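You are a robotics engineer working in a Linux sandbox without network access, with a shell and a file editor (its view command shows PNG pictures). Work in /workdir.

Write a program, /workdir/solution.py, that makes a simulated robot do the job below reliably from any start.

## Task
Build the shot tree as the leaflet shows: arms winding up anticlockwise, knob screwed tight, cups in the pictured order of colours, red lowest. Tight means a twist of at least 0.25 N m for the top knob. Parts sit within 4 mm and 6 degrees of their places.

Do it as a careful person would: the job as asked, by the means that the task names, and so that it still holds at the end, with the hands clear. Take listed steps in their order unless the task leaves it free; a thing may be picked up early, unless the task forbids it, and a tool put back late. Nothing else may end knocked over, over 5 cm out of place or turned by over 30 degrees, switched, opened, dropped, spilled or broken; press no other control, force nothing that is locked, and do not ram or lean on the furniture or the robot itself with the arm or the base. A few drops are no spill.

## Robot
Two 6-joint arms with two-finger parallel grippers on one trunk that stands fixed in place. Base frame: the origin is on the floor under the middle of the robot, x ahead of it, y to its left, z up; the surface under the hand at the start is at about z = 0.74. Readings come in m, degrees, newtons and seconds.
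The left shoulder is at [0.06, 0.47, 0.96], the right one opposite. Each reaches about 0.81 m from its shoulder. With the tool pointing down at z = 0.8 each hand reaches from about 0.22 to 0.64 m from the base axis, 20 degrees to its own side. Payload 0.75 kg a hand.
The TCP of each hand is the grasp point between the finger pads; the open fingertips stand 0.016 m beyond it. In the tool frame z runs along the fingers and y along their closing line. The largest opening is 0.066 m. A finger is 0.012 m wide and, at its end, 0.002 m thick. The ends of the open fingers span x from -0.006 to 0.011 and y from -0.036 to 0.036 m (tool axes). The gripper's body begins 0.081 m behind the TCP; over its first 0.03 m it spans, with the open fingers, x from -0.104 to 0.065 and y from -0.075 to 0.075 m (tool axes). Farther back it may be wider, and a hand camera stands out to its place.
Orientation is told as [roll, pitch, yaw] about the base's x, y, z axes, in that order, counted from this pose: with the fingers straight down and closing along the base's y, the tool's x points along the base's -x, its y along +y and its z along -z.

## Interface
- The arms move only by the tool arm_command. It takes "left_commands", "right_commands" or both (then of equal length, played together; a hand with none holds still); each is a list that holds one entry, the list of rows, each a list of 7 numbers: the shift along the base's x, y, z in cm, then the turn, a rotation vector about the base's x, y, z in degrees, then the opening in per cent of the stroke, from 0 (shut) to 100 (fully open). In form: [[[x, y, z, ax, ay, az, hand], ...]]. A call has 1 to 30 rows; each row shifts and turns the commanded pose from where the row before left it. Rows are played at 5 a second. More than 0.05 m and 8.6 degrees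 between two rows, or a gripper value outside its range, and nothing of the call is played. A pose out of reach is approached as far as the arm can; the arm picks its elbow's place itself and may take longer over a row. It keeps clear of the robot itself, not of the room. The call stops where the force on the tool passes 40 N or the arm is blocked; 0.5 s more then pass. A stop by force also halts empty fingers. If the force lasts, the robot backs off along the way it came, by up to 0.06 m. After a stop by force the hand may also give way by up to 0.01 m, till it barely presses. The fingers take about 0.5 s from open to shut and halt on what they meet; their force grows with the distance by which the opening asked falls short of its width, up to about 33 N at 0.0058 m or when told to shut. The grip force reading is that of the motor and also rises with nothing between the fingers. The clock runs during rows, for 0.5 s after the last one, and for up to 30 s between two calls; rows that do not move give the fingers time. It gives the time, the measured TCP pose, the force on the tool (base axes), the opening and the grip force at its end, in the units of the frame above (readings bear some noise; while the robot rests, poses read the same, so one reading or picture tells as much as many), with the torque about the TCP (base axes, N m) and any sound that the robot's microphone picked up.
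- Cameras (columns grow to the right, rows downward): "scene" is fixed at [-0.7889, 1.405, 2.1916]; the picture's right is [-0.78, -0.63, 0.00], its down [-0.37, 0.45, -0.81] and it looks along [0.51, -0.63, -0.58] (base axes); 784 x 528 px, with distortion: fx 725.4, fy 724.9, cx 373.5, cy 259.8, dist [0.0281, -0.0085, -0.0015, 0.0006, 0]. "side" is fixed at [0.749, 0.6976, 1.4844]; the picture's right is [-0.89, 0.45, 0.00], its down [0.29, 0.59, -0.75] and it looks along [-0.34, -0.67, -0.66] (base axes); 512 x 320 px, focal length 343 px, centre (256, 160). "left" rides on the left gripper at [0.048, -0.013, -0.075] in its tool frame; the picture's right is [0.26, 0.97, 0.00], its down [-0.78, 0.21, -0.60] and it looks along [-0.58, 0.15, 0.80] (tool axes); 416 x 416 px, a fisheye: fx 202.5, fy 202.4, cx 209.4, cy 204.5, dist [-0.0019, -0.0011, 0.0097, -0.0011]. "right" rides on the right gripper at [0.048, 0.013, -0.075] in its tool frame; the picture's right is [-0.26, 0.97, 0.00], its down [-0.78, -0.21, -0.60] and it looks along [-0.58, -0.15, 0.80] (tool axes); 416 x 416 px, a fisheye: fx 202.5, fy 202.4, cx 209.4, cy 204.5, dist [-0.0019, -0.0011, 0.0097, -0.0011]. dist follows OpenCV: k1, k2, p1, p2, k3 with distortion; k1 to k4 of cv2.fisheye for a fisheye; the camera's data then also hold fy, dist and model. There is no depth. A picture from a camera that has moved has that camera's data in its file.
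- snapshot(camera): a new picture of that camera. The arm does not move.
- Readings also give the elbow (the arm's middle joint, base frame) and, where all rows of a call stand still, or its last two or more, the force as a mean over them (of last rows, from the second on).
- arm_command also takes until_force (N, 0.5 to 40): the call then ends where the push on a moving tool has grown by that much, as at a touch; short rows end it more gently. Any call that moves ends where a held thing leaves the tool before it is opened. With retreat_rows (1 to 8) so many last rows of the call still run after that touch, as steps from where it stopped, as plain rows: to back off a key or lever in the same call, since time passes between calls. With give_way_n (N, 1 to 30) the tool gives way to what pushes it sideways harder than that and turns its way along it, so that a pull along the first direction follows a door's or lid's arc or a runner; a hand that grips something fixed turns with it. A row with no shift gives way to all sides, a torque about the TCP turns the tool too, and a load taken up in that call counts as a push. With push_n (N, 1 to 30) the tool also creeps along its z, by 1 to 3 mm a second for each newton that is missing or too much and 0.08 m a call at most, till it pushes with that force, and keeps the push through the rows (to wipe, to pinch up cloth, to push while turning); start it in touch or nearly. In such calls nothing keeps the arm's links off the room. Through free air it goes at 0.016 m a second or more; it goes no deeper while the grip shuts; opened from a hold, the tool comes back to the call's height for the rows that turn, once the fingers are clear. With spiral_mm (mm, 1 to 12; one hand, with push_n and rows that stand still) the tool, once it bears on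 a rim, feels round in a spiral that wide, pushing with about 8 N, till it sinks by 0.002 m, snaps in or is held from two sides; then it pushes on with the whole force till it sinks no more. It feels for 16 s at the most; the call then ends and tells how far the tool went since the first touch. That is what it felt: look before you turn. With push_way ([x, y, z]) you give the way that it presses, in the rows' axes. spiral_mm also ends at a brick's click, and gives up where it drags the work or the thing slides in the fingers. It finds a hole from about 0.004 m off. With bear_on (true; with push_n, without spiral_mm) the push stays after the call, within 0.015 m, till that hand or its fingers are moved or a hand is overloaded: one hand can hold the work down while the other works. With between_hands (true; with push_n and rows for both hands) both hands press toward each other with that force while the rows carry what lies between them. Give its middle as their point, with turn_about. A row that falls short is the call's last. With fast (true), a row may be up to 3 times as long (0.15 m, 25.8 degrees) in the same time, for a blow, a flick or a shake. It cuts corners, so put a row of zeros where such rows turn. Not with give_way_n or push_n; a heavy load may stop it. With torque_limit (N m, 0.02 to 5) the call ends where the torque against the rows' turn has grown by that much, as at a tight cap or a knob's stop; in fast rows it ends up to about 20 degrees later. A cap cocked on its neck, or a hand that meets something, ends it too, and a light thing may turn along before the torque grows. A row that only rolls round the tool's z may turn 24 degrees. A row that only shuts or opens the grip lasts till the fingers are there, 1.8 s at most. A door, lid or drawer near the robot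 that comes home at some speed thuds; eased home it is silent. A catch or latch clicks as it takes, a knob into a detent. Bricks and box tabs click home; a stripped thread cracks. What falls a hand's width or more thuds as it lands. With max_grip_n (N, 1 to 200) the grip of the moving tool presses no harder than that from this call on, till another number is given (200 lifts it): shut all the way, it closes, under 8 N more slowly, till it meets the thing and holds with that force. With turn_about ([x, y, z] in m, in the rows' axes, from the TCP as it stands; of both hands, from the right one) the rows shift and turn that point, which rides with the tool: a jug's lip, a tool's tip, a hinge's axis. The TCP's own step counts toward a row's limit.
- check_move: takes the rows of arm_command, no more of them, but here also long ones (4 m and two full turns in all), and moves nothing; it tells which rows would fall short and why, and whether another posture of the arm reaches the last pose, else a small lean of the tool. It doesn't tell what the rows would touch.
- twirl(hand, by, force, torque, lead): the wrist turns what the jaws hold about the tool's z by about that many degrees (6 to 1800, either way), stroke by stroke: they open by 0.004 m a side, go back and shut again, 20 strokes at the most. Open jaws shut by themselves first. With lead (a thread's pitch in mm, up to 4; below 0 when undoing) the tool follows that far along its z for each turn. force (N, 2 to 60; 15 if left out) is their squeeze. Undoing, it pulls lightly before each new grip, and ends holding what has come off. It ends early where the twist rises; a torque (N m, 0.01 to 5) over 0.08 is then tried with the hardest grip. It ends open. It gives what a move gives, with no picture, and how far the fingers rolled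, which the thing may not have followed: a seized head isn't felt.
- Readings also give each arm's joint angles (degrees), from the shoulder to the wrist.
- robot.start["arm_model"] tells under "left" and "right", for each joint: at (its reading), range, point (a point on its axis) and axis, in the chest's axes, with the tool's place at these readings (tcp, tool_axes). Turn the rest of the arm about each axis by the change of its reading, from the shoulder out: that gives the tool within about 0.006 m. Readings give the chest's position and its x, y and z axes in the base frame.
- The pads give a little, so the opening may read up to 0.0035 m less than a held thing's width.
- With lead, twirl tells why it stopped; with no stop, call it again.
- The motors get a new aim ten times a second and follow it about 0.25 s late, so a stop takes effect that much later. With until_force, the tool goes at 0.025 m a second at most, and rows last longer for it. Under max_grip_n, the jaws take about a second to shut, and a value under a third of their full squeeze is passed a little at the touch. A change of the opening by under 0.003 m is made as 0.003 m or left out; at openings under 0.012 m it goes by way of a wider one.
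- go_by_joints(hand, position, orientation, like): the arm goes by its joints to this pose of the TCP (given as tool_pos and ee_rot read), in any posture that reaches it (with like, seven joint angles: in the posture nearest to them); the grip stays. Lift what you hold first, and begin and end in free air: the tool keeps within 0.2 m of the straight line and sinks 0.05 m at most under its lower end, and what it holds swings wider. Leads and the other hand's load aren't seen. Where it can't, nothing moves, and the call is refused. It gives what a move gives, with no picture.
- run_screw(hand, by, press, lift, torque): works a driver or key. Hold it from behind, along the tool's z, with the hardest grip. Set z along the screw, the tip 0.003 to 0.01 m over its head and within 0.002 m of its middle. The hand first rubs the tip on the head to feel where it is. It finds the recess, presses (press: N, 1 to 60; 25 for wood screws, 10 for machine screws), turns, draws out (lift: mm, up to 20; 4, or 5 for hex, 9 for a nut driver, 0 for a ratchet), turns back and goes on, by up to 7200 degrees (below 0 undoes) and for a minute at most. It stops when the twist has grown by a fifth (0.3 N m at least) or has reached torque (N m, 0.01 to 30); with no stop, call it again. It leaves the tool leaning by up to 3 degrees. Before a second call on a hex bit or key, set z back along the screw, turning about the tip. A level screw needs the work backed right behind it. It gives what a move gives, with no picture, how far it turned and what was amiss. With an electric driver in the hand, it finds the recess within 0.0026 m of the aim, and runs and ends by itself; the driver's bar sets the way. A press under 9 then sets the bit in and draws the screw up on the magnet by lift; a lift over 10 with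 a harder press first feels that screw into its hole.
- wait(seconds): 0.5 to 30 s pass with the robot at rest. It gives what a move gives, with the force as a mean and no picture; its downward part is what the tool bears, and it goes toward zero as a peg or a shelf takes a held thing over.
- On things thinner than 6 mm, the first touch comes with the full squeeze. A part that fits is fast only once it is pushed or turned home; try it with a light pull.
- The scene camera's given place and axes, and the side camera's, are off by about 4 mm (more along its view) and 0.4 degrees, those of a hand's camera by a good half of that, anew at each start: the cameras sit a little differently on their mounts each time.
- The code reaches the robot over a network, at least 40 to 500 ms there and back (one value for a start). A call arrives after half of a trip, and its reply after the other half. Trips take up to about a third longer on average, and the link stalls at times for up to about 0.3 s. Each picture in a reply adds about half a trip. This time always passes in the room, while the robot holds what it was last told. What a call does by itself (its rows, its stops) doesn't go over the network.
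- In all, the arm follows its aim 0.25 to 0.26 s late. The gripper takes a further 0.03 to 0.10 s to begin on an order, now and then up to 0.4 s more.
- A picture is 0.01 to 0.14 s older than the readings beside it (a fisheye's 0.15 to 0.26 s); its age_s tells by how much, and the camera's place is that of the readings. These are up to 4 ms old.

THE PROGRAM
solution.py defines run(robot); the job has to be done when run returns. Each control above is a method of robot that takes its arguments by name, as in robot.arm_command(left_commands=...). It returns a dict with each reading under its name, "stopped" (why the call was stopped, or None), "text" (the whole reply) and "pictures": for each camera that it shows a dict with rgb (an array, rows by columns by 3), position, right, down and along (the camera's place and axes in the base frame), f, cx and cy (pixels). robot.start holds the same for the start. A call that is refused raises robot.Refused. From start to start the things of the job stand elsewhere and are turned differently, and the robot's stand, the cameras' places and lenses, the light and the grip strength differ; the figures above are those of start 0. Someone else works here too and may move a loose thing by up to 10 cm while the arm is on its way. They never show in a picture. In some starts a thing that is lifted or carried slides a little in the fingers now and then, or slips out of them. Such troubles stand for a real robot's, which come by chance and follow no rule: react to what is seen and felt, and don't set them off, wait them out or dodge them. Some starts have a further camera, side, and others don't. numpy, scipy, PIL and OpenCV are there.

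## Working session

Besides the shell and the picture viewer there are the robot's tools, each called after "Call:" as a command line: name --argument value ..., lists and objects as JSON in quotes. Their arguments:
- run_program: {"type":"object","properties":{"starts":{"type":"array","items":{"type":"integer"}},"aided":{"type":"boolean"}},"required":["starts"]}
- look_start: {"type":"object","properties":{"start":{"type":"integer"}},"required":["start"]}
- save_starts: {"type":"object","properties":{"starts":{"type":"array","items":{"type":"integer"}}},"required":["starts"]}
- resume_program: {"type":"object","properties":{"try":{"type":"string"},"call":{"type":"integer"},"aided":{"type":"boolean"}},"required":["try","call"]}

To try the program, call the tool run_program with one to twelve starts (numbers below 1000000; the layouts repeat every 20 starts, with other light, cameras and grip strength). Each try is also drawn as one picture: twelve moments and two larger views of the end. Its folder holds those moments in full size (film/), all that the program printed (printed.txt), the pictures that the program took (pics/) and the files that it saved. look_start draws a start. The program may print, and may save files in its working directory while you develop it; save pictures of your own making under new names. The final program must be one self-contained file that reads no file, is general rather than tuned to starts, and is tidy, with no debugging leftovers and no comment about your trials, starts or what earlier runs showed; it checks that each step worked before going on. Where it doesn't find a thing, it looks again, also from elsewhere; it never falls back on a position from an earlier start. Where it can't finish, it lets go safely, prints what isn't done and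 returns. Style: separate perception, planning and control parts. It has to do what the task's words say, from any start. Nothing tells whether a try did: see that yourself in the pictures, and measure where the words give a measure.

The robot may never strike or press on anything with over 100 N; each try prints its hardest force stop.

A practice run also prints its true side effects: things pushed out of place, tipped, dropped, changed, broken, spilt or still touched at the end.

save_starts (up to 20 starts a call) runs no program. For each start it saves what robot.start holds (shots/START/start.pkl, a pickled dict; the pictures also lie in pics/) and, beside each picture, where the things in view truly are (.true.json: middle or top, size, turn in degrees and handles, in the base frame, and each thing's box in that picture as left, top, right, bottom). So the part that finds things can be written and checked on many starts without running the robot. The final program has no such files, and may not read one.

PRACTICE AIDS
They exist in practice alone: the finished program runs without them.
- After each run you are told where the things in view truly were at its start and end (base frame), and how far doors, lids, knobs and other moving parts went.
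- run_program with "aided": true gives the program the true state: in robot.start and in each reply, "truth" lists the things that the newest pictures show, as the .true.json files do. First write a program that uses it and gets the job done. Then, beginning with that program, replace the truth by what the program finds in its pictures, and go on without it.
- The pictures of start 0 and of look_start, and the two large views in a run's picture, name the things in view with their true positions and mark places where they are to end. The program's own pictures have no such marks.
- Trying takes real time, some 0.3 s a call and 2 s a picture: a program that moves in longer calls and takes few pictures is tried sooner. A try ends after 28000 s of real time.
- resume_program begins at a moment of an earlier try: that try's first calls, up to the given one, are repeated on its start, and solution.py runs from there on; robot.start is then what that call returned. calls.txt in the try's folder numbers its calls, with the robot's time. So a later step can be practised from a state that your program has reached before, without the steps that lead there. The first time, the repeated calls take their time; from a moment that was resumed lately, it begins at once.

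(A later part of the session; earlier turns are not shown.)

```bash
cd /workdir; ls; wc -l src/*; cat src/a_geometry.py
```

```text
__pycache__
an5.py
an6.py
dev2.py
dev_main.py
devlog.py
f0.txt
f1.py
f1.txt
fake.py
geom.pkl
harness.py
kin.py
lay.py
mont.py
old
opt_survey.py
ov
ov.py
pics
plot.py
pnp.py
r1.py
r2.py
replay.py
runs
shots
show.py
solution.py
src
start0
sub.py
t2.py
t3.py
t4.py
v
vis.py
z.py
  305 src/a_geometry.py
  649 src/b_perception.py
  279 src/c_planning.py
   84 src/d_control.py
  232 src/e_handling.py
  363 src/f_job.py
 1912 total
"""Builds the shot tree: eight arms up the post, the knob screwed tight, eight cups on the dishes.

Perception calibrates both robot arms against the things on the table and keeps a map of these things.
Planning picks grasps, places to hand things over and free paths on that map.
Control turns joint paths into rows for the robot. The job strings the steps together and checks each.
Lengths are in metres, angles in radians, poses 4 x 4 matrices; z = 0 is the table top.
"""
import itertools
from collections import Counter, namedtuple
from functools import partial

import cv2
import numpy as np
from scipy.optimize import least_squares, linear_sum_assignment
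from scipy.sparse.csgraph import dijkstra
from scipy.spatial import ConvexHull
from scipy.spatial.transform import Rotation

MM = 1e-3
DEG = np.pi / 180
UP = np.array([0.0, 0.0, 1.0])
SIDES = {"right": -1, "left": 1}
COLOUR_ORDER = ["red", "orange", "yellow", "green", "teal", "blue", "purple", "pink"]


class Trouble(Exception):
    """A step did not work."""


# ======================================================================================================
# Geometry
# ======================================================================================================

def rot(axis, angle):
    """Rotation matrices about a coordinate axis (0, 1 or 2) for one angle or an array of them."""
    angle = np.asarray(angle, float)
    i, j = (axis + 1) % 3, (axis + 2) % 3
    R = np.zeros(angle.shape + (3, 3))
    R[..., axis, axis] = 1
    R[..., i, i] = R[..., j, j] = np.cos(angle)
    R[..., j, i] = np.sin(angle)
    R[..., i, j] = -np.sin(angle)
    return R


def pose(R=np.eye(3), p=(0, 0, 0)):
    R, p = np.asarray(R, float), np.asarray(p, float)
    T = np.zeros(np.broadcast_shapes(R.shape[:-2], p.shape[:-1]) + (4, 4))
    T[..., :3, :3], T[..., :3, 3], T[..., 3, 3] = R, p, 1
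    return T


def flat_pose(x, y, yaw=0.0, z=0.0):
    return pose(rot(2, yaw), (x, y, z))


def raised(T, height):
    """The pose moved up by a height, or by each of an array of heights."""
    return pose(p=np.multiply.outer(height, UP)) @ T


def invert(T):
    return np.linalg.inv(T)


def moved(T, points):
    return points @ np.swapaxes(T[..., :3, :3], -1, -2) + T[..., None, :3, 3]


def from_twist(x):
    return pose(cv2.Rodrigues(np.array(x[3:], float))[0], x[:3])


def to_twist(T):
    return np.r_[T[:3, 3], Rotation.from_matrix(T[:3, :3]).as_rotvec()]


def adjoint(T):
    """Carries a small twist from the frame T into the frame that T is given in."""
    A = np.zeros((6, 6))
    A[:3, :3] = A[3:, 3:] = T[:3, :3]
    A[:3, 3:] = np.cross(T[:3, 3], T[:3, :3].T).T
    return A


def unit(v):
    return v / (np.linalg.norm(v, axis=-1, keepdims=True) + 1e-12)


def wrap(angle, period=2 * np.pi):
    return (angle + period / 2) % period - period / 2


def yaw_of(T):
    return np.arctan2(T[1, 0], T[0, 0])


def tilt_of(T):
    return np.arccos(np.clip(T[2, 2], -1, 1))


def between(A, B, shares):
    """Poses on the straight way from A to B."""
    turn = Rotation.from_matrix(B[:3, :3] @ A[:3, :3].T).as_rotvec()
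    return pose(Rotation.from_rotvec(np.outer(shares, turn)).as_matrix() @ A[:3, :3],
                A[:3, 3] + np.outer(shares, B[:3, 3] - A[:3, 3]))


def apart(A, B):
    """Distance and angle between two poses."""
    twist = to_twist(invert(A) @ B)
    return np.linalg.norm(twist[:3]), np.linalg.norm(twist[3:])


def eased(rows):
    """Shares of a way, one a row, that start and end slowly."""
    t = np.arange(1, rows + 1) / rows
    return t - np.sin(2 * np.pi * t) / (3 * np.pi)


def spread(shift, turn):
    """Covariance of a twist; shift in mm and turn in degrees, each one number or three."""
    return np.diag(np.r_[np.ones(3) * shift * MM, np.ones(3) * turn * DEG] ** 2)


# ======================================================================================================
# The robot's build
# ======================================================================================================

TABLE_HEIGHT = 0.74
SHOULDER = {side: np.array([0.06, 0.47 * sign, 0.96 - TABLE_HEIGHT]) for side, sign in SIDES.items()}
UPPER_ARM, ELBOW_KINK = np.hypot(0.3, 0.05955), np.arctan2(0.05955, 0.3)
FOREARM, WRIST_TO_TCP = 0.3, 0.1997
JOINT_MIN = np.array([-110, -95, 25, -150, 12, -171]) * DEG
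JOINT_MAX = np.array([110, 66, 168, 150, 122, 171]) * DEG
FINGERS_DOWN = np.diag([-1.0, 1.0, -1.0])
FLANGE_TO_TOOL = rot(1, np.pi / 2)
TRUNK_EDGE = np.array([0.182, 0.135])  # x and z of the upper front edge that the robot keeps its hands off
STROKE = 0.066
PINCH = np.array([0.004, 0.0, 0.012])  # where the fingertips touch a thing, in the tool frame


def forward(side, q):
    """Elbow, wrist and tool pose for joint angles q[..., 6]."""
    swing = rot(2, q[..., 0])
    elbow = SHOULDER[side] + UPPER_ARM * (swing @ rot(1, q[..., 1] + ELBOW_KINK))[..., 2]
    forearm = swing @ rot(1, q[..., 1] + q[..., 2] - np.pi / 2)
    wrist = elbow + FOREARM * forearm[..., 0]
    flange = forearm @ rot(0, q[..., 3]) @ rot(1, q[..., 4]) @ rot(0, q[..., 5])
    return elbow, wrist, pose(flange @ FLANGE_TO_TOOL, wrist + WRIST_TO_TCP * flange[..., 0])


def inverse(side, T):
    """Joint angles for tool poses T[..., 4, 4]; a pose out of reach gives a straight elbow."""
    wrist = T[..., :3, 3] - WRIST_TO_TCP * T[..., :3, 2] - SHOULDER[side]
    out, height = np.hypot(wrist[..., 0], wrist[..., 1]), wrist[..., 2]
    span = np.hypot(out, height)
    bend = np.arccos(np.clip((UPPER_ARM ** 2 + span ** 2 - FOREARM ** 2) / (2 * UPPER_ARM * span), -1, 1))
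    lean = np.arctan2(out, height) - bend
    dip = np.arctan2(UPPER_ARM * np.cos(lean) - height, out - UPPER_ARM * np.sin(lean))
    swing = np.arctan2(wrist[..., 1], wrist[..., 0])
    M = np.swapaxes(rot(2, swing) @ rot(1, dip), -1, -2) @ T[..., :3, :3] @ FLANGE_TO_TOOL.T
    return np.stack([swing, lean - ELBOW_KINK, dip + np.pi / 2 - lean + ELBOW_KINK,
                     np.arctan2(M[..., 1, 0], -M[..., 2, 0]), np.arccos(np.clip(M[..., 0, 0], -1, 1)),
                     np.arctan2(M[..., 0, 1], M[..., 0, 2])], -1)


def within_limits(q):
    return ((q >= JOINT_MIN) & (q <= JOINT_MAX)).all(-1)


def gravity_levers(side, q):
    """How strongly the arm's weight loads each joint, as lever lengths."""
    elbow, wrist, tool = forward(side, q)
    out = rot(2, q[..., 0])[..., 0]
    forearm = unit(wrist - elbow)
    hand = 0.05 * tool[..., :3, 2]
    at_elbow = wrist - elbow + hand
    at_shoulder = at_elbow + 1.5 * (elbow - SHOULDER[side])
    pitch_axis = unit(np.cross(forearm, hand))
    zero = np.zeros(q.shape[:-1])
    return np.stack([zero, (at_shoulder * out).sum(-1), (at_elbow * out).sum(-1),
                     -np.cross(forearm, hand)[..., 2], -np.cross(pitch_axis, hand)[..., 2], zero], -1)


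def leaning(azimuth, tilt, camera_on_top):
    """Tool orientation whose fingers lean by tilt toward an azimuth and close along a level line."""
    return rot(2, azimuth) @ rot(1, -np.asarray(tilt)) @ FINGERS_DOWN @ rot(2, np.pi * np.asarray(camera_on_top))


def pinching(point, R):
    """Tool pose with orientation R that has its fingertips at a point."""
    return pose(R, point - R @ PINCH)


# Balls (x, y, z, radius; mm) that cover a finger, with y counted outward from its pad, and the rest of a hand.
FINGER_BALLS = MM * np.array([
    (4, 2, 11, 5), (3, 4, -1, 8), (2, 7, -16, 11), (-7, 10, -33, 11), (11, 10, -33, 11),
    (-11, 16, -54, 15), (15, 16, -54, 15), (0, 20, -72, 18)])
BODY_BALLS = MM * np.array(
    [(x, y, -97, 19) for x in (-12, 12) for y in (-60, -30, 0, 30, 60)]
    + [(0, y, -127, 28) for y in (-45, 0, 45)] + [(0, 0, -160, 38), (0, 0, -200, 40)]
    + [(-88, -8, -113, 26), (-88, 8, -113, 26), (-50, 0, -112, 20), (47, -12, -90, 19), (47, 12, -90, 19)])
# Convex pieces of a finger (mm) as the hand's own camera sees it.
FINGER_OUTLINE = [MM * np.array(piece) for piece in (
    [(x, y, 16) for x in (-2, 9.5) for y in (0, 2)] + [(x, y, -46) for x in (-21, 24) for y in (2.5, 24)],
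    [(x, y, z) for x, z in ((-25, -46), (26, -44), (29, -55), (26, -72), (-25, -72)) for y in (5, 30)])]


def hand_balls(opening):
    finger = FINGER_BALLS + (0, opening / 2, 0, 0)
    return np.vstack([finger, finger * (1, -1, 1, 1), BODY_BALLS])


# ======================================================================================================
# The parts' shapes
# ======================================================================================================

BASE_RADIUS, BASE_HEIGHT, FIRST_SEAT = 0.078, 0.012, 0.0335
POST_FLAT, POST_SHOULDER, POST_TOP, STUD_TOP = 0.012, 0.1945, 0.2005, 0.214
RING_FLAT, BORE_FLAT, RING_HEIGHT = 0.018, 0.01235, 0.021
ARM_LENGTH, DISH_RADIUS, DISH_HEIGHT, DISH_FLOOR = 0.098, 0.023, 0.014, 0.004
CUP_FOOT, CUP_RIM, CUP_HEIGHT = 0.017, 0.0225, 0.056
KNOB_RADIUS, KNURL_HEIGHT, KNOB_HEIGHT, THREAD_PITCH = 0.018, 0.013, 0.0365, 0.00125
FACET, CROWN = np.pi / 4, ARM_LENGTH + DISH_RADIUS

# layers: groups of convex pieces, later groups in front; hole: the two mouths of a bore;
# creases: sharp edges (both ends and both faces' normals);
# drums: upright cylinders (x, bottom, top, radius, bore) that fill the part.
Shape = namedtuple("Shape", "name layers hole creases drums centre")


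def circle(radius, z, x=0.0, corners=32, phase=0.0):
    a = (np.arange(corners) + phase) * 2 * np.pi / corners
    return np.c_[x + radius * np.cos(a), radius * np.sin(a), np.full(corners, z)]


def octagon(flat, z):
    return circle(flat / np.cos(FACET / 2), z, corners=8, phase=0.5)


def lathe(*profile, x=0.0, corners=32):
    return np.vstack([circle(radius, z, x, corners) for radius, z in profile])


def creases_of(piece):
    hull = ConvexHull(piece)
    normals = hull.equations[:, :3]
    return np.array([(*piece[np.delete(hull.simplices[face], k)], normals[face], normals[other])
                     for face, others in enumerate(hull.neighbors) for k, other in enumerate(others)
                     if face < other and normals[face] @ normals[other] < 0.95])


RING = np.vstack([octagon(RING_FLAT, 0), octagon(RING_FLAT, RING_HEIGHT)])
BORE = (octagon(BORE_FLAT, 0), octagon(BORE_FLAT, RING_HEIGHT))
POST = np.vstack([octagon(POST_FLAT, FIRST_SEAT), octagon(POST_FLAT, POST_SHOULDER), octagon(0.009, POST_TOP)])
NO_CREASES = np.zeros((0, 4, 3))
ARM = Shape(
    "arm",
    [[RING, np.array(list(itertools.product((RING_FLAT, ARM_LENGTH - 0.022), (-0.005, 0.005), (0, 0.008)))),
      lathe((DISH_RADIUS, 0), (DISH_RADIUS, DISH_HEIGHT), x=ARM_LENGTH)]],
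    BORE,
    np.array([c for c in creases_of(RING) if c[:2, 2].min() > 0]
             + [(a, b, UP, unit(-(a + b) * (1, 1, 0))) for a, b in zip(BORE[1], np.roll(BORE[1], 1, 0))]),
    np.array([(0, 0, RING_HEIGHT, 0.019, 0.0128), (ARM_LENGTH, 0, DISH_HEIGHT, DISH_RADIUS, 0)]
             + [(x, 0, 0.008, 0.006, 0) for x in (0.025, 0.036, 0.047, 0.058, 0.069)]),
    np.array([0.05, 0, 0.008]))
CUP = Shape(
    "cup", [[lathe((CUP_FOOT, 0), (CUP_RIM, CUP_HEIGHT))]], (), NO_CREASES,
    np.array([(0, 0, 0.02, 0.019, 0), (0, 0.02, 0.04, 0.021, 0), (0, 0.04, CUP_HEIGHT, CUP_RIM, 0)]),
    np.array([0, 0, 0.03]))
KNOB = Shape(
    "knob",
    [[lathe((KNOB_RADIUS, 0), (KNOB_RADIUS, KNURL_HEIGHT)),
      lathe((0.0073, KNURL_HEIGHT), (0.0122, 0.0287), (0.00785, KNOB_HEIGHT))]], (), NO_CREASES,
    np.array([(0, 0, KNURL_HEIGHT, KNOB_RADIUS, 0), (0, KNURL_HEIGHT, KNOB_HEIGHT, 0.0122, 0)]),
    np.array([0, 0, 0.013]))
TREE = Shape(
    "tree",
    [[lathe((BASE_RADIUS, 0), (BASE_RADIUS, BASE_HEIGHT), corners=64)],
     [POST, lathe((0.004, POST_TOP), (0.004, STUD_TOP), corners=16)]], (),
    np.array([c for c in creases_of(POST) if c[:2, 2].max() > FIRST_SEAT]),
    np.array([(0, 0, BASE_HEIGHT, BASE_RADIUS, 0), (0, 0, FIRST_SEAT, 0.019, 0), (0, 0, POST_TOP, 0.0125, 0),
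              (0, 0, STUD_TOP, 0.004, 0)]),
    np.array([0, 0, 0.006]))
IN_DISH = flat_pose(ARM_LENGTH, 0, 0, DISH_FLOOR)


def seat(level):
    """Pose of the arm on that level (0 is the lowest) in the frame of the base."""
    return flat_pose(0, 0, level * FACET, FIRST_SEAT + level * RING_HEIGHT)


def balls_of(shape):
    """Balls (x, y, z, radius) that roughly cover a part."""
    x, bottom, top, radius, _ = shape.drums.T
    half = np.minimum(radius, (top - bottom) / 2 + 0.002)
    balls = []
    for k in range(len(x)):
        inner = radius[k] - half[k]
        centres = circle(inner, (bottom[k] + top[k]) / 2, x[k], 6 if inner > 0.002 else 1)
        balls.append(np.c_[centres, np.full(len(centres), half[k])])
    return np.vstack(balls)
```

```bash
cd /workdir; cat src/c_planning.py
```

```text
# ======================================================================================================
# Planning
# ======================================================================================================

LIFT = 0.055  # straight way up from a grasp and down to a place
CLOSE_MARGIN, TRAVEL_MARGIN = 0.003, 0.025
PARK = np.array([0, -30, 110, 0, 90, 0]) * DEG
# Postures of the right arm that see the whole table from above and tell all joint offsets apart.
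SURVEY = DEG * np.array([
    (11, 43, 36, 54, 102, 143), (2, 36, 52, 57, 116, 25), (-15, -18, 129, 60, 74, -3), (15, 7, 81, 12, 93, -145),
    (72, 40, 45, -48, 76, -162), (51, -13, 129, -92, 33, -117), (58, 32, 54, -36, 92, -65),
    (56, 36, 49, -54, 117, -27)])

Grasp = np.dtype([("tool", float, (4, 4)), ("width", float), ("cost", float)])  # tool in the part's frame
# Poses of which a part is to reach one, the straight way down to it, and the turns that it is given there.
Goal = namedtuple("Goal", "poses lift turns", defaults=(LIFT, (0,)))
Move = namedtuple("Move", "cost side grasp pose")
NO_MOVE = Move(np.inf, None, None, None)


def mirrored(side, q):
    """A posture of the right arm, for either arm."""
    return q * (1 if side == "right" else np.array([-1, 1, 1, -1, 1, -1]))


def grasps_at(point, width, azimuths, tilts, best_tilt, cost_below=None, cost_on_top=None):
    """Grasps round a point, angles in degrees, with the camera below and on top if given a cost for it."""
    cameras = [(on_top, cost) for on_top, cost in enumerate((cost_below, cost_on_top)) if cost is not None]
    return np.array([(pinching(np.array(point), leaning(azimuth * DEG, tilt * DEG, on_top)), width,
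                      cost + ((tilt - best_tilt) / 25) ** 2)
                     for azimuth in azimuths for tilt in tilts for on_top, cost in cameras], Grasp)


def opening_for(width):
    return np.minimum(width + 0.017, STROKE)


ALL_ROUND = range(0, 360, 15)
RING_FLATS = (0, 45, -45, 135, -135, 180)
THREADING_GRASPS = grasps_at((0, 0, 0.011), 2 * RING_FLAT, RING_FLATS, range(10, 45, 4), 28, cost_on_top=0)
GRASPS = {
    "arm": np.r_[grasps_at((0, 0, 0.011), 2 * RING_FLAT, RING_FLATS, range(5, 56, 10), 20, 0, 0.3),
                 grasps_at((ARM_LENGTH, 0, 0.0095), 2 * DISH_RADIUS,
                           [a + b for a in (0, 180) for b in (-45, -22, 0, 22, 45)], range(5, 56, 10), 20, 0.7, 1)],
    "cup": grasps_at((0, 0, 0.038), 0.043, ALL_ROUND, range(0, 61, 10), 25, 0, 1.5),
    "knob": grasps_at((0, 0, 0.009), 2 * KNOB_RADIUS, ALL_ROUND, range(5, 56, 10), 15, 0, 1.5)}
SCREWING_GRASPS = grasps_at((0, 0, 0.009), 2 * KNOB_RADIUS, ALL_ROUND, range(8, 41, 4), 15, 0)
STRAIGHTENING_GRASPS = grasps_at((ARM_LENGTH, 0, 0.008), 2 * DISH_RADIUS,
                                 [a + b for a in (0, 180) for b in range(-45, 46, 15)], range(5, 56, 10), 20, 0, 0.5)


def all_round(T):
    """The pose turned about its own upright axis in even steps."""
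    return T @ pose(rot(2, np.array(ALL_ROUND) * DEG))


def clockwise(angle):
    return 0, -angle / 2, -angle


def strain(q):
    """A cost for postures near the joints' limits or near a singular one."""
    room = np.minimum(q - JOINT_MIN, JOINT_MAX - q) / DEG
    return (ramp(room, np.array([8, 8, 20, 15, 20, 8]), 0) ** 2).sum(-1) * 1.5


class Extent:
    """The part of the table that the parts were found on. The leaflet leans back somewhere beyond it."""

    def __init__(self):
        self.y = np.linspace(-0.7, 0.7, 71)
        self.far, self.near = np.full(len(self.y), 0.62), 0.3

    def include(self, body):
        balls = balls_of(body.shape)
        x, y, _ = moved(body.local, balls[:, :3]).T
        aside = np.maximum(np.abs(self.y[:, None] - y) - 0.1, 0)
        self.far = np.maximum(self.far, (x + balls[:, 3] + 0.035 - aside).max(1))
        self.near = min(self.near, (x - balls[:, 3]).min())


class Room:
    """What one robot arm has to keep clear of, as the map has it now."""

    def __init__(self, planner, side, drums):
        self.world, self.extent, self.shunned = planner.world, planner.extent, planner.shunned[side]
        self.side, self.drums = side, drums

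    def gaps(self, q, opening, load=None):
        """Least gaps to all else and to the table for postures q[n, 6]; load: balls in the tool's frame."""
        elbow, wrist, as_read = forward(self.side, q)
        hand = hand_balls(opening)
        balls = hand if load is None else np.vstack([hand, load])
        points = np.concatenate([moved(self.world.tool(self.side, q), balls[:, :3]),
                                 np.stack([elbow, (elbow + wrist) / 2], 1)], 1)
        radii = np.r_[balls[:, 3], 0.04, 0.04]
        x, y, z = np.moveaxis(points, 2, 0)
        leaflet = np.interp(y, self.extent.y, self.extent.far) + 0.5 * z - x
        parked_arm = np.maximum(0.36 + SIDES[self.side] * y, x - 0.42)
        gaps = np.minimum.reduce([self.drums.distance(points), leaflet, parked_arm, 0.72 - np.abs(y)]) - radii
        trunk = (moved(as_read, balls[:, :3])[..., ::2] - TRUNK_EDGE).max(2) - balls[:, 3]
        return np.minimum(gaps.min(1), trunk.min(1)), (z - radii).min(1)

    def clearance(self, q, opening, load=None):
        return np.minimum(*self.gaps(q, opening, load))

    def rate(self, tools, opening, lift=LIFT):
        """Costs of coming straight down to tool poses[n]; infinite where the hand cannot."""
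        q = self.world.readings(self.side, raised(tools, np.linspace(0, lift, 4)[:, None]))
        good = within_limits(q).all(0) & (np.abs(np.diff(q, axis=0)).max((0, 2)) < 20 * DEG)
        gap = np.where(good, np.inf, 0)
        for level in q:
            left = np.flatnonzero(gap > CLOSE_MARGIN)
            for some in np.array_split(left, len(left) // 300 + 1):
                to_things, to_table = self.gaps(level[some], opening)
                gap[some] = np.minimum.reduce([gap[some], to_things, np.where(to_table > 0.002, np.inf, 0)])
        costs = strain(q).max(0) + 3 * ramp(gap, 0.016, CLOSE_MARGIN) ** 2
        for T in self.shunned:
            near = np.linalg.norm(tools[:, :3, 3] - T[:3, 3], axis=1) < 0.09
            costs += 1.5 * near * ((tools[:, :3, :3] * T[:3, :3]).sum((1, 2)) > 1 + 2 * np.cos(20 * DEG))
        return np.where(gap > CLOSE_MARGIN, costs, np.inf)

    def rate_grasps(self, grasps, goal):
        """Costs [grasp, pose] of holding a part at each of a goal's poses."""
        costs = np.zeros((len(grasps), len(goal.poses)))
        for width, turn in itertools.product(np.unique(grasps["width"]), goal.turns):
            alike = grasps["width"] == width
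            tools = (goal.poses @ flat_pose(0, 0, turn) @ grasps["tool"][alike, None]).reshape(-1, 4, 4)
            _, distinct, back = np.unique(tools.round(4).reshape(-1, 16) + 0.0, True, True, axis=0)
            rated = self.rate(tools[distinct], opening_for(width), goal.lift)
            costs[alike] = np.maximum(costs[alike], rated[back].reshape(-1, len(goal.poses)))
        return costs

    def route(self, start, goal, opening, load=None):
        """Waypoints of a free way in joint space: a roadmap whose edges are checked only when wanted."""
        ends = np.array([start, goal])
        tools = self.world.tool(self.side, ends)
        over = self.world.readings(self.side, raised(tools, np.array([0.04, 0.09, 0.16, 0.25])[:, None]))
        back = self.world.readings(self.side, tools @ raised(np.eye(4), -np.array([0.06, 0.14])[:, None]))
        near = np.vstack([*over, *back])
        random = np.random.default_rng(0)
        scattered = start + random.uniform(0, 1, (120, 1)) * (goal - start)
        scattered += random.normal((0, -15, 0, 0, 0, 0), (10, 15, 15, 15, 15, 15), (120, 6)) * DEG
        nodes = np.vstack([near, scattered, mirrored(self.side, np.vstack([SURVEY, PARK]))])
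        nodes = nodes[within_limits(nodes)]
        end_gaps = np.minimum(self.clearance(ends, opening, load), TRAVEL_MARGIN) - 0.002

        def free(q):
            to_ends = np.linalg.norm(self.world.tool(self.side, q)[:, None, :3, 3] - tools[:, :3, 3], axis=2)
            return self.clearance(q, opening, load) > np.minimum((end_gaps + 0.15 * to_ends).min(1), TRAVEL_MARGIN)

        nodes = np.vstack([ends, nodes[free(nodes)]])
        steps = np.abs(nodes[:, None] - nodes) * (1, 1, 0.8, 0.5, 0.5, 0.35)
        lengths, checked = np.linalg.norm(steps, axis=2) + 0.15, set()
        for _ in range(400):
            distances, previous = dijkstra(lengths, indices=1, return_predecessors=True)
            if np.isinf(distances[0]):
                break
            path = [0]
            while path[-1] != 1:
                path.append(previous[path[-1]])
            for i, j in sorted(set(zip(path, path[1:])) - checked):
                if not free(np.linspace(nodes[i], nodes[j], int(steps[i, j].sum() / (1.2 * DEG)) + 3)).all():
                    lengths[i, j] = lengths[j, i] = np.inf
                    break
                checked.add((i, j))
            else:
                return nodes[path[1:]]
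        raise Trouble("no free way for the " + self.side + " arm")


class Planner:
    """Chooses hands, grasps, places to put things down and places to look from."""

    def __init__(self, world):
        self.world, self.extent = world, Extent()
        self.shunned = {side: [] for side in SIDES}  # tool poses at which something went wrong

    def room(self, side, without=()):
        return Room(self, side, self.world.drums(without))

    def holds(self, body, side, grasps, goal=None):
        """The grasps that work at a goal, or where the part is, with that cost added, and the best pose of each."""
        goal = goal or Goal(self.world.pose(body)[None])
        costs = self.room(side, [body]).rate_grasps(grasps, goal)
        good = np.isfinite(costs.min(1))
        usable = grasps[good]
        usable["cost"] += costs.min(1)[good]
        return usable, goal.poses[costs.argmin(1)[good]]

    def direct(self, body, grasps, goal, fetch=True):
        """The best way for one hand to hold a part at a goal, and to fetch it from where it is."""
        best = NO_MOVE
        for side in SIDES:
            usable, poses = self.holds(body, side, self.holds(body, side, grasps)[0] if fetch else grasps, goal)
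            if len(usable) and usable["cost"].min() < best.cost:
                k = usable["cost"].argmin()
                best = Move(usable["cost"][k], side, usable[k], poses[k])
        return best

    def free_spots(self, body, rest=np.eye(4)):
        """Poses on the table, grouped by place, at which a part stands clear of all else and of the tree's reach."""
        balls, drums = balls_of(body.shape), self.world.drums([body])
        post = self.world.bodies[0].local[:2, 3]
        centred = flat_pose(*-moved(rest, body.shape.centre[None])[0, :2]) @ rest
        for x, y in itertools.product(np.arange(0.28, 0.6, 0.035), np.arange(-0.42, 0.43, 0.035)):
            poses = all_round(flat_pose(x, y)) @ centred
            points = moved(poses, balls[:, :3])
            gaps = np.minimum.reduce([drums.distance(points) - 0.02, points[..., 0] - self.extent.near,
                                      0.63 - points[..., 0], np.linalg.norm(points[..., :2] - post, axis=2) - CROWN - 0.012])
            good = (gaps - balls[:, 3]).min(1) > 0
            if good.any():
                yield poses[good]

    def relay(self, body, grasps, goal):
        """The best first leg of taking a part to a goal by way of a stop on the table."""
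        first = {side: self.holds(body, side, GRASPS[body.shape.name])[0] for side in SIDES}
        second = {side: self.holds(body, side, grasps, goal)[0] for side in SIDES}
        first, second = ({side: g[np.argsort(g["cost"])[:most]] for side, g in legs.items() if len(g)}
                         for legs, most in ((first, 30), (second, 100)))
        if not first or not second:
            return NO_MOVE
        rooms = {side: self.room(side, [body]) for side in SIDES}
        shoulders = np.array([SHOULDER[min(legs, key=lambda s: legs[s]["cost"][0])] for legs in (first, second)])
        spots = sorted(self.free_spots(body), key=lambda poses: (np.linalg.norm(
            moved(poses[0], body.shape.centre[None]) - shoulders, axis=1) ** 4).sum())
        best, workable = NO_MOVE, 0
        for poses in spots:
            onward = np.min([(rooms[side].rate_grasps(g, Goal(poses)) + g["cost"][:, None]).min(0)
                             for side, g in second.items()], 0)
            poses, onward = poses[np.isfinite(onward)], onward[np.isfinite(onward)]
            for side, g in first.items() if len(poses) else ():
                costs = rooms[side].rate_grasps(g, Goal(poses)) + g["cost"][:, None] + onward
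                k, n = np.unravel_index(costs.argmin(), costs.shape)
                workable += np.isfinite(costs[k, n])
                if costs[k, n] < best.cost:
                    best = Move(costs[k, n], side, g[k], poses[n])
            if workable >= 8:
                break
        return best

    def way_down(self, body, side, grasp):
        """The nearest free spot at which a hand can put down what it holds, or None."""
        here = self.world.pose(body)[:3, 3]
        for rest in resting_poses(body.shape)[:2]:
            for poses in sorted(self.free_spots(body, rest), key=lambda p: np.linalg.norm(p[0, :3, 3] - here)):
                usable, best = self.holds(body, side, grasp[None], Goal(poses))
                if len(usable) and usable["cost"][0] < grasp["cost"] + 2:
                    return best[0]
        return None

    def tree_turn(self, tree, cups):
        """Which facet of the post to give the lowest arm so that the cups are easiest to set."""
        def cost(T):
            placed, total = [(TREE, T)] + [(ARM, T @ seat(level)) for level in range(8)], 0
            for level, cup in enumerate(cups):
                goal = T @ seat(level) @ IN_DISH
                nearer = "left" if cup.local[1, 3] > 0 else "right"
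                grasps = GRASPS["cup"][::2]
                costs = {side: Room(self, side, Drums(placed)).rate_grasps(grasps, Goal(goal[None]))[:, 0]
                         for side in SIDES}
                total += min((costs[side] + grasps["cost"]).min(initial=20) + (side != nearer) for side in SIDES)
                placed.append((CUP, goal))
            return total

        return min(np.arange(8) * FACET, key=lambda turn: cost(tree.local @ flat_pose(0, 0, turn)))

    def viewpoints(self, side, point, distance, steepness):
        """Free postures from which the camera sees a point, with their azimuths, the easiest first."""
        azimuth, tilt = DEG * np.array(list(itertools.product(ALL_ROUND, (0, 15, 30)))).T
        R = leaning(azimuth, tilt + np.pi / 2 - steepness - 45 * DEG, False)
        eyes = point - distance * (rot(2, azimuth) @ rot(1, steepness))[..., 0]
        q = self.world.readings(side, pose(R, eyes - R @ self.world.mounts[side][:3, 3]))
        good = np.flatnonzero(within_limits(q))
        good = good[self.room(side).clearance(q[good], STROKE) > TRAVEL_MARGIN]
        good = good[np.argsort(strain(q[good]) + 0.5 * tilt[good])]
        return q[good], azimuth[good]
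```

```bash
cd /workdir; cat src/f_job.py
```

```text
# ======================================================================================================
# The job
# ======================================================================================================

OVER_STUD = STUD_TOP + 0.014
ON_POST = POST_SHOULDER - 0.006  # a ring whose bottom is down to this height is past the post's taper
SEATED = spread(0.25, (0.4, 0.6, 2))
ON_STUD, KNOB_HOME = 0.2093, FIRST_SEAT + 8 * RING_HEIGHT  # the knob's bottom at both ends of the thread
STARTING_TURN, KNOB_LIFT = 55 * DEG, 0.025
# Twists in N m, as read. They leave room for the joints' friction over the 0.25 N m that are asked for.
TIGHT, TIGHT_IF_LASTING = 0.45, 0.35
CUP_LIFT = 0.035
MOST_TRIES = 4


class Job:
    def __init__(self, robot):
        self.hands = Hands(robot)
        self.world, self.planner = self.hands.world, self.hands.planner
        self.tree = self.knob = None
        self.arms, self.cups, self.stack = [], [], []
        self.tight = False

    def on_post(self, height, yaw=0.0):
        return self.world.pose(self.tree) @ flat_pose(0, 0, yaw, height)

    def in_tree(self, body):
        return invert(self.world.pose(self.tree)) @ self.world.pose(body)

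    def jolted(self, shift, turn):
        """The tree has been touched, so it and its arms may have moved by some mm and degrees."""
        self.world.loosen(self.tree, spread((shift, shift, 0), (0, 0, turn)))
        for arm in self.stack:
            self.world.loosen(arm, spread(0, (0, 0, turn)))

    # ---- Getting to know the robot and the table ----

    def survey(self):
        hands, world = self.hands, self.world
        for side, limb in hands.limbs.items():
            start = forward(side, limb.q)[2]
            up = inverse(side, raised(start, max(0.31 - start[2, 3], 0)))
            limb.travel([up] if side == "right" else [up, mirrored(side, PARK)])
        views = []
        for side, limb in hands.limbs.items():
            for q in SURVEY:
                limb.travel([mirrored(side, q)])
                views.append(hands.picture(side))
            if side == "right":
                limb.travel([PARK])
        hands.active = "left"
        calibrate_roughly(world, views)
        rough = world.doubt.copy()
        find_parts(world, views)
        for view in views:
            world.observe(view)
        self.tree, self.knob = world.bodies[0], world.bodies[-1]
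        self.arms = [body for body in world.bodies if body.shape is ARM]
        self.cups = sorted((b for b in world.bodies if b.shape is CUP), key=lambda b: COLOUR_ORDER.index(b.colour))
        for body in world.bodies:
            self.planner.extent.include(body)
        world.move("right", hands.limbs["right"].q)
        if self.tree.lost:
            raise Trouble("cannot find the base with the post")
        close = list(hands.view_from_above(self.on_post(0.185)[:3, 3], 0.13, 45 * DEG, 3))
        self.tree.local = flat_pose(*self.tree.local[:2, 3], post_yaw(world, close, self.tree))
        world.doubt = rough
        for body in world.bodies:
            if not body.lost:
                world.put(body, flat_pose(*body.local[:2, 3], yaw_of(body.local)), ON_TABLE)
        for view in views + close:
            world.observe(view)
        for side, limb in hands.limbs.items():
            world.move(side, limb.q)
        hands.find_lost()
        turn = flat_pose(0, 0, self.planner.tree_turn(self.tree, self.cups))
        world.put(self.tree, self.tree.local @ turn, spread((1, 1, 0.1), (0.05, 0.05, 0.7)))
        trace("step", "tree", self.tree.local[:2, 3] * 1000, yaw_of(self.tree.local) / DEG)

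    def task_for(self, body):
        """The grasps with which a part can be set in its place, and that place."""
        if body.shape is ARM:
            level = len(self.stack)
            lowest = max(seat(level)[2, 3], 0.165)
            return THREADING_GRASPS, Goal(self.on_post(lowest, level * FACET)[None], OVER_STUD - lowest)
        if body.shape is KNOB:
            return SCREWING_GRASPS, Goal(all_round(self.on_post(ON_STUD)), KNOB_LIFT, clockwise(STARTING_TURN))
        level = self.cups.index(body)
        arm = self.stack[level].local if level < len(self.stack) else seat(level)
        return GRASPS["cup"], Goal(all_round(self.on_post(0) @ arm @ IN_DISH), CUP_LIFT)

    def remoteness(self, body):
        """Level distance from the post's axis to a part."""
        balls = balls_of(body.shape)
        return (np.linalg.norm(moved(self.in_tree(body), balls[:, :3])[:, :2], axis=1) - balls[:, 3]).min()

    def clear_away(self, body):
        """Takes a part out from under the tree's crown."""
        leg = self.planner.relay(body, *self.task_for(body))
        if leg.side is None:
            raise Trouble(f"no way to clear the {body.name} away")
        self.hands.shift(body, leg)

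    # ---- Arms ----

    def mount_arm(self):
        """Puts the next arm on the post."""
        level = len(self.stack)
        arm = min((arm for arm in self.arms if arm not in self.stack), key=lambda arm: 8 * min(
            self.remoteness(arm), 0.25) + min(self.planner.direct(arm, *self.task_for(arm)).cost, 5))
        side = self.hands.bring(arm, *self.task_for(arm)).side
        self.thread(arm, side, level * FACET)
        self.lower(arm, side, level)
        if not arm.sliding:
            for below in range(level + 1):
                self.straighten(below)

    def thread(self, arm, side, yaw):
        """Works a held arm's ring over the post's taper."""
        hands = self.hands
        trace("step", "thread", len(self.stack))

        def aim(height, off=np.eye(4)):
            return hands.tool_for(arm, self.on_post(height, yaw) @ off)

        hands.carry(arm, side, self.on_post(OVER_STUD, yaw))
        for attempt in range(6):
            hands.glide(side, aim(POST_TOP + 0.003), pace=0.008)
            hands.align(side, lambda: aim(POST_TOP + 0.003), (0.0008, 0.002, 0.8 * DEG))
            heights = np.r_[np.linspace(POST_TOP, ON_POST, 6), np.full(4 + 2 * attempt, ON_POST)]
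            size = np.sin(np.linspace(0, np.pi, len(heights))) * attempt
            hands.trace_path(side, np.array([
                aim(height, flat_pose(0.5 * MM * s * np.cos(1.3 * k), 0.5 * MM * s * np.sin(1.3 * k),
                                      0.7 * DEG * s * np.sin(0.9 * k)))
                for k, (height, s) in enumerate(zip(heights, size))]), touching=True)
            self.jolted(0.2, 0.2)
            hands.look(side)
            trace("step", "threaded?", attempt, to_twist(invert(flat_pose(0, 0, yaw)) @ self.in_tree(arm)) / np.r_[[MM] * 3, [DEG] * 3])
            if self.in_tree(arm)[2, 3] < POST_SHOULDER - 0.0025:
                return
            hands.rise(side, 0.01)
        hands.rise(side, 0.03)
        raise Trouble("the ring does not go on the post")

    def lower(self, arm, side, level):
        """Guides a threaded arm down as far as the hand can follow; from there it slides home by itself."""
        hands, limb = self.hands, self.hands.limbs[side]
        home = seat(level)[2, 3]
        heights = np.linspace(ON_POST - 0.005, home - 0.001, 40)
        tools = hands.tool_for(arm, raised(self.on_post(0, level * FACET), heights))
        q = self.world.readings(side, tools)
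        free = within_limits(q) & (self.planner.room(side, [arm]).clearance(q, opening_for(limb.width)) > 0.003)
        last = max(np.argmin(np.r_[free, False]) - 1, 0)
        self.stack.append(arm)
        try:
            hands.glide(side, tools[last], pace=0.006, touching=True)
            for press in (0.002, 0.005, 0.01, None) if free.all() else ():
                hands.look(side)
                trace("step", "seat", self.in_tree(arm)[2, 3] - home)
                if self.in_tree(arm)[2, 3] < home + 0.0015 or press is None:
                    break
                hands.glide(side, hands.tool_for(arm, self.on_post(home - press, level * FACET)), touching=True)
        finally:
            seated = self.in_tree(arm)[2, 3] < home + 0.0025
            hands.let_go(arm, side, seat(level), SEATED, self.tree)
        for below in [arm] if not seated else self.stack:
            below.sliding = not seated
        hands.rise(side, OVER_STUD - heights[last])
        self.jolted(0.4, 0.4)
        trace("step", "released at", heights[last], seated)

    def straighten(self, level):
        """Takes a seated arm to the middle of its play on the post, by shutting the fingers round its dish."""
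        hands, arm = self.hands, self.stack[level]
        off = yaw_of(invert(seat(level)) @ arm.local)
        unsure = np.sqrt(self.world.doubt[arm.slot, arm.slot][5, 5])
        trace("step", "straight?", level, off / DEG, unsure / DEG)
        if abs(off) < 1.5 * DEG:
            return

        def place():
            return self.on_post(0) @ seat(level)

        cost, side, grasp, _ = self.planner.direct(arm, STRAIGHTENING_GRASPS, Goal(place()[None], CUP_LIFT), False)
        if cost > 4:
            return
        hands.reach(arm, side, grasp, CUP_LIFT, place)
        hands.limbs[side].grip(0, 4)
        hands.let_go(arm, side, seat(level), SEATED, self.tree)
        for above in self.stack[level + 1:]:
            above.local = flat_pose(0, 0, -off) @ above.local
            self.world.loosen(above, spread(0, (0, 0, 2)))
        hands.rise(side, CUP_LIFT)
        self.jolted(0.3, 0.3)
        hands.look(side)
        trace("step", "straightened", np.array([yaw_of(invert(seat(k)) @ a.local) / DEG for k, a in enumerate(self.stack)]))

    # ---- Knob ----

    def start_knob(self):
        """Stands the knob on the stud and turns it until the thread holds it."""
        hands, knob = self.hands, self.knob
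        self.tight = False
        _, side, _, planned = hands.bring(knob, *self.task_for(knob))
        yaw = yaw_of(invert(self.on_post(0)) @ planned)

        def aim(height, turn=0.0):
            return hands.tool_for(knob, self.on_post(height, yaw - turn))

        hands.carry(knob, side, self.on_post(OVER_STUD + 0.005, yaw))
        for attempt in range(4):
            hands.glide(side, aim(STUD_TOP + 0.003), pace=0.008)
            hands.align(side, lambda: aim(STUD_TOP + 0.003), (0.0006, 0.002, 1 * DEG), 6)
            pressed = ON_STUD - 0.001 * attempt
            hands.glide(side, aim(pressed), pace=0.002, touching=True)
            hands.trace_path(side, np.array([aim(pressed, turn) for turn in STARTING_TURN * eased(16)]), touching=True)
            self.jolted(0.3, 0.2)
            hands.look(side)
            down = self.in_tree(knob)[2, 3]
            hands.glide(side, aim(down + 0.004, STARTING_TURN), pace=0.002, touching=True)
            hands.look(side)
            trace("step", "knob on?", down, self.in_tree(knob)[:3, 3] * 1000)
            if self.in_tree(knob)[2, 3] < min(down, ON_STUD + 0.001) + 0.001:
                hands.glide(side, aim(down, STARTING_TURN), touching=True)
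                hands.let_go(knob, side, flat_pose(0, 0, 0, down), spread((0.1, 0.1, 0.7), 0.2), self.tree)
                return hands.rise(side, KNOB_LIFT)
            hands.rise(side, 0.006)
        hands.rise(side, 0.02)
        raise Trouble("the knob's thread does not take")

    def screw_knob(self):
        """Turns the knob down in strokes about the post until it is tight."""
        hands, knob = self.hands, self.knob
        moves = {arc: self.planner.direct(knob, SCREWING_GRASPS, Goal(
            self.world.pose(knob)[None], KNOB_LIFT, clockwise(arc)), False) for arc in DEG * np.array([40, 60, 80, 100])}
        arc = min(moves, key=lambda arc: moves[arc].cost + 250 * DEG / arc)
        _, side, grasp, _ = moves[arc]
        trace("step", "arc", arc / DEG, [round(m.cost, 1) for m in moves.values()])
        if side is None:
            raise Trouble("no hand can turn the knob")

        def aim(turn=0.0):
            return self.world.pose(knob) @ flat_pose(0, 0, -turn, -THREAD_PITCH * turn / (2 * np.pi)) @ grasp["tool"]

        hands.reach(knob, side, grasp, KNOB_LIFT)
        limb, resists = hands.limbs[side], False
        for _ in range(int(9 * 2 * np.pi / arc)):
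            limb.grip(0, SQUEEZE["knob"])
            if not resists:
                path = np.array([aim(turn) for turn in arc * eased(int(arc / (5 * DEG)))])
                limb.follow(self.world.readings(side, path), touching=True, torque_limit=0.15)
                resists = bool(limb.stopped) or limb.torque[2] > 0.2
                trace("step", "stroke", limb.stopped, limb.force, limb.torque, limb.width)
            else:
                resists = self.tighten(side, aim, arc)
            limb.grip(opening_for(2 * KNOB_RADIUS))
            self.world.move(side, limb.q)
            knob.local = raised(knob.local, -THREAD_PITCH * arc / (2 * np.pi))
            self.world.loosen(knob, spread((0, 0, 0.25), 0))
            self.jolted(0.5, 0.4)
            hands.glide(side, aim(), turn_pace=7 * DEG)
            hands.align(side, aim, (0.0012, 0.0015, 3 * DEG), 0 if self.tight else 3)
            trace("step", "knob at", knob.local[2, 3] * 1000, "tree", self.tree.local[:2, 3] * 1000, yaw_of(self.tree.local) / DEG)
            if self.tight or knob.lost:
                break
        hands.rise(side, KNOB_LIFT)
        self.tight &= knob.local[2, 3] < KNOB_HOME + 0.003
        if not self.tight:
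            raise Trouble("the knob is not down and tight")

    def tighten(self, side, aim, arc):
        """Turns the gripped knob in small steps, reading the twist after each. Tells whether it resists."""
        turn, twists = 0.0, [0.0] * 5
        while turn < arc and not self.tight:
            turn += (8 if twists[-1] < 0.2 else 3) * DEG
            self.hands.glide(side, aim(turn), touching=True)
            twists.append(self.hands.limbs[side].torque[2])
            self.tight = np.mean(twists[-2:]) > TIGHT or np.mean(twists[-5:]) > TIGHT_IF_LASTING
        trace("step", "twists", np.array(twists[5:]), turn / DEG)
        return np.mean(twists[-3:]) > 0.1

    # ---- Cups ----

    def in_dish(self, level):
        """Pose of a level's cup, from its place in the dish."""
        return invert(self.world.pose(self.stack[level]) @ IN_DISH) @ self.world.pose(self.cups[level])

    def is_set(self, level):
        cup, off = self.cups[level], self.in_dish(level)
        return not cup.lost and np.hypot(*off[:2, 3]) < 0.0035 and abs(off[2, 3]) < 0.003 and tilt_of(off) < 5 * DEG

    def set_cup(self, level):
        hands, cup, arm = self.hands, self.cups[level], self.stack[level]
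        _, side, _, planned = hands.bring(cup, *self.task_for(cup))
        place = IN_DISH @ flat_pose(0, 0, yaw_of(invert(self.world.pose(arm)) @ planned))

        def aim(height):
            return hands.tool_for(cup, self.world.pose(arm) @ raised(place, height))

        over_rim = DISH_HEIGHT - DISH_FLOOR + 0.005
        hands.carry(cup, side, self.world.pose(arm) @ raised(place, CUP_LIFT))
        for _ in range(4):
            hands.glide(side, aim(over_rim), pace=0.008)
            hands.align(side, lambda: aim(over_rim), (0.001, 0.0025, 1.5 * DEG))
            hands.glide(side, aim(-0.001), pace=0.003, touching=True)
            self.jolted(0.1, 0.1)
            hands.look(side)
            trace("step", "cup in?", self.in_dish(level)[:3, 3] * 1000, tilt_of(self.in_dish(level)) / DEG)
            if self.in_dish(level)[2, 3] < 0.004:
                break
        else:
            hands.rise(side, CUP_LIFT)
            raise Trouble(f"the {cup.name} does not go into its dish")
        hands.let_go(cup, side, place, spread((1.2, 1.2, 0.7), 1), arm)
        hands.rise(side, CUP_LIFT)
        hands.look(side)
        cup.lost |= not cup.seen
        trace("step", "cup set", self.in_dish(level)[:3, 3] * 1000, tilt_of(self.in_dish(level)) / DEG)

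    # ---- The whole ----

    def to_do(self):
        """The steps that are still open, in their order, each with what it is to bring about."""
        steps = []
        if len(self.stack) < 8:
            steps += [(f"part {k} clear of the tree", partial(self.clear_away, body))
                      for k, body in enumerate(self.world.bodies)
                      if body.holder is None and body is not self.tree and self.remoteness(body) < CROWN]
        steps += [(f"arm {level + 1} on the post", self.mount_arm) for level in range(len(self.stack), 8)]
        if self.knob.holder is not self.tree:
            steps.append(("knob on the stud", self.start_knob))
        if self.knob.holder is not self.tree or not self.tight:
            steps.append(("knob tight", self.screw_knob))
        return steps + [(f"{cup.name} in its dish", partial(self.set_cup, level)) for level, cup in enumerate(self.cups)
                        if level >= len(self.stack) or not self.is_set(level)]

    def inspect(self):
        """Looks at the whole tree once more, and gives the steps that turn out to be open."""
        for _ in self.hands.view_from_above(self.on_post(0.12)[:3, 3], 0.3, 55 * DEG, 2):
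            trace("step", "inspect", [b.name for b in self.world.bodies if not b.seen])
        trace("step", "final", np.array([yaw_of(invert(seat(k)) @ a.local) / DEG for k, a in enumerate(self.stack)]), np.array([np.hypot(*self.in_dish(k)[:2, 3]) * 1000 for k in range(8)]))
        return self.to_do()

    def build(self):
        hands, tries = self.hands, Counter()
        self.survey()
        while self.to_do() or self.inspect():
            try:
                hands.free_hands()
                hands.find_lost()
                for name, step in self.to_do()[:1]:
                    tries[name] += 1
                    trace("step", "=====", name)
                    step()
            except Trouble as trouble:
                trace("step", "TROUBLE", trouble)
                tries["after trouble"] += 0.34
                self.planner.shunned[hands.active].append(self.world.tool(hands.active))
            if max(tries.values(), default=0) > MOST_TRIES:
                raise Trouble("too many tries")
        hands.travel(hands.active, mirrored(hands.active, PARK))
```

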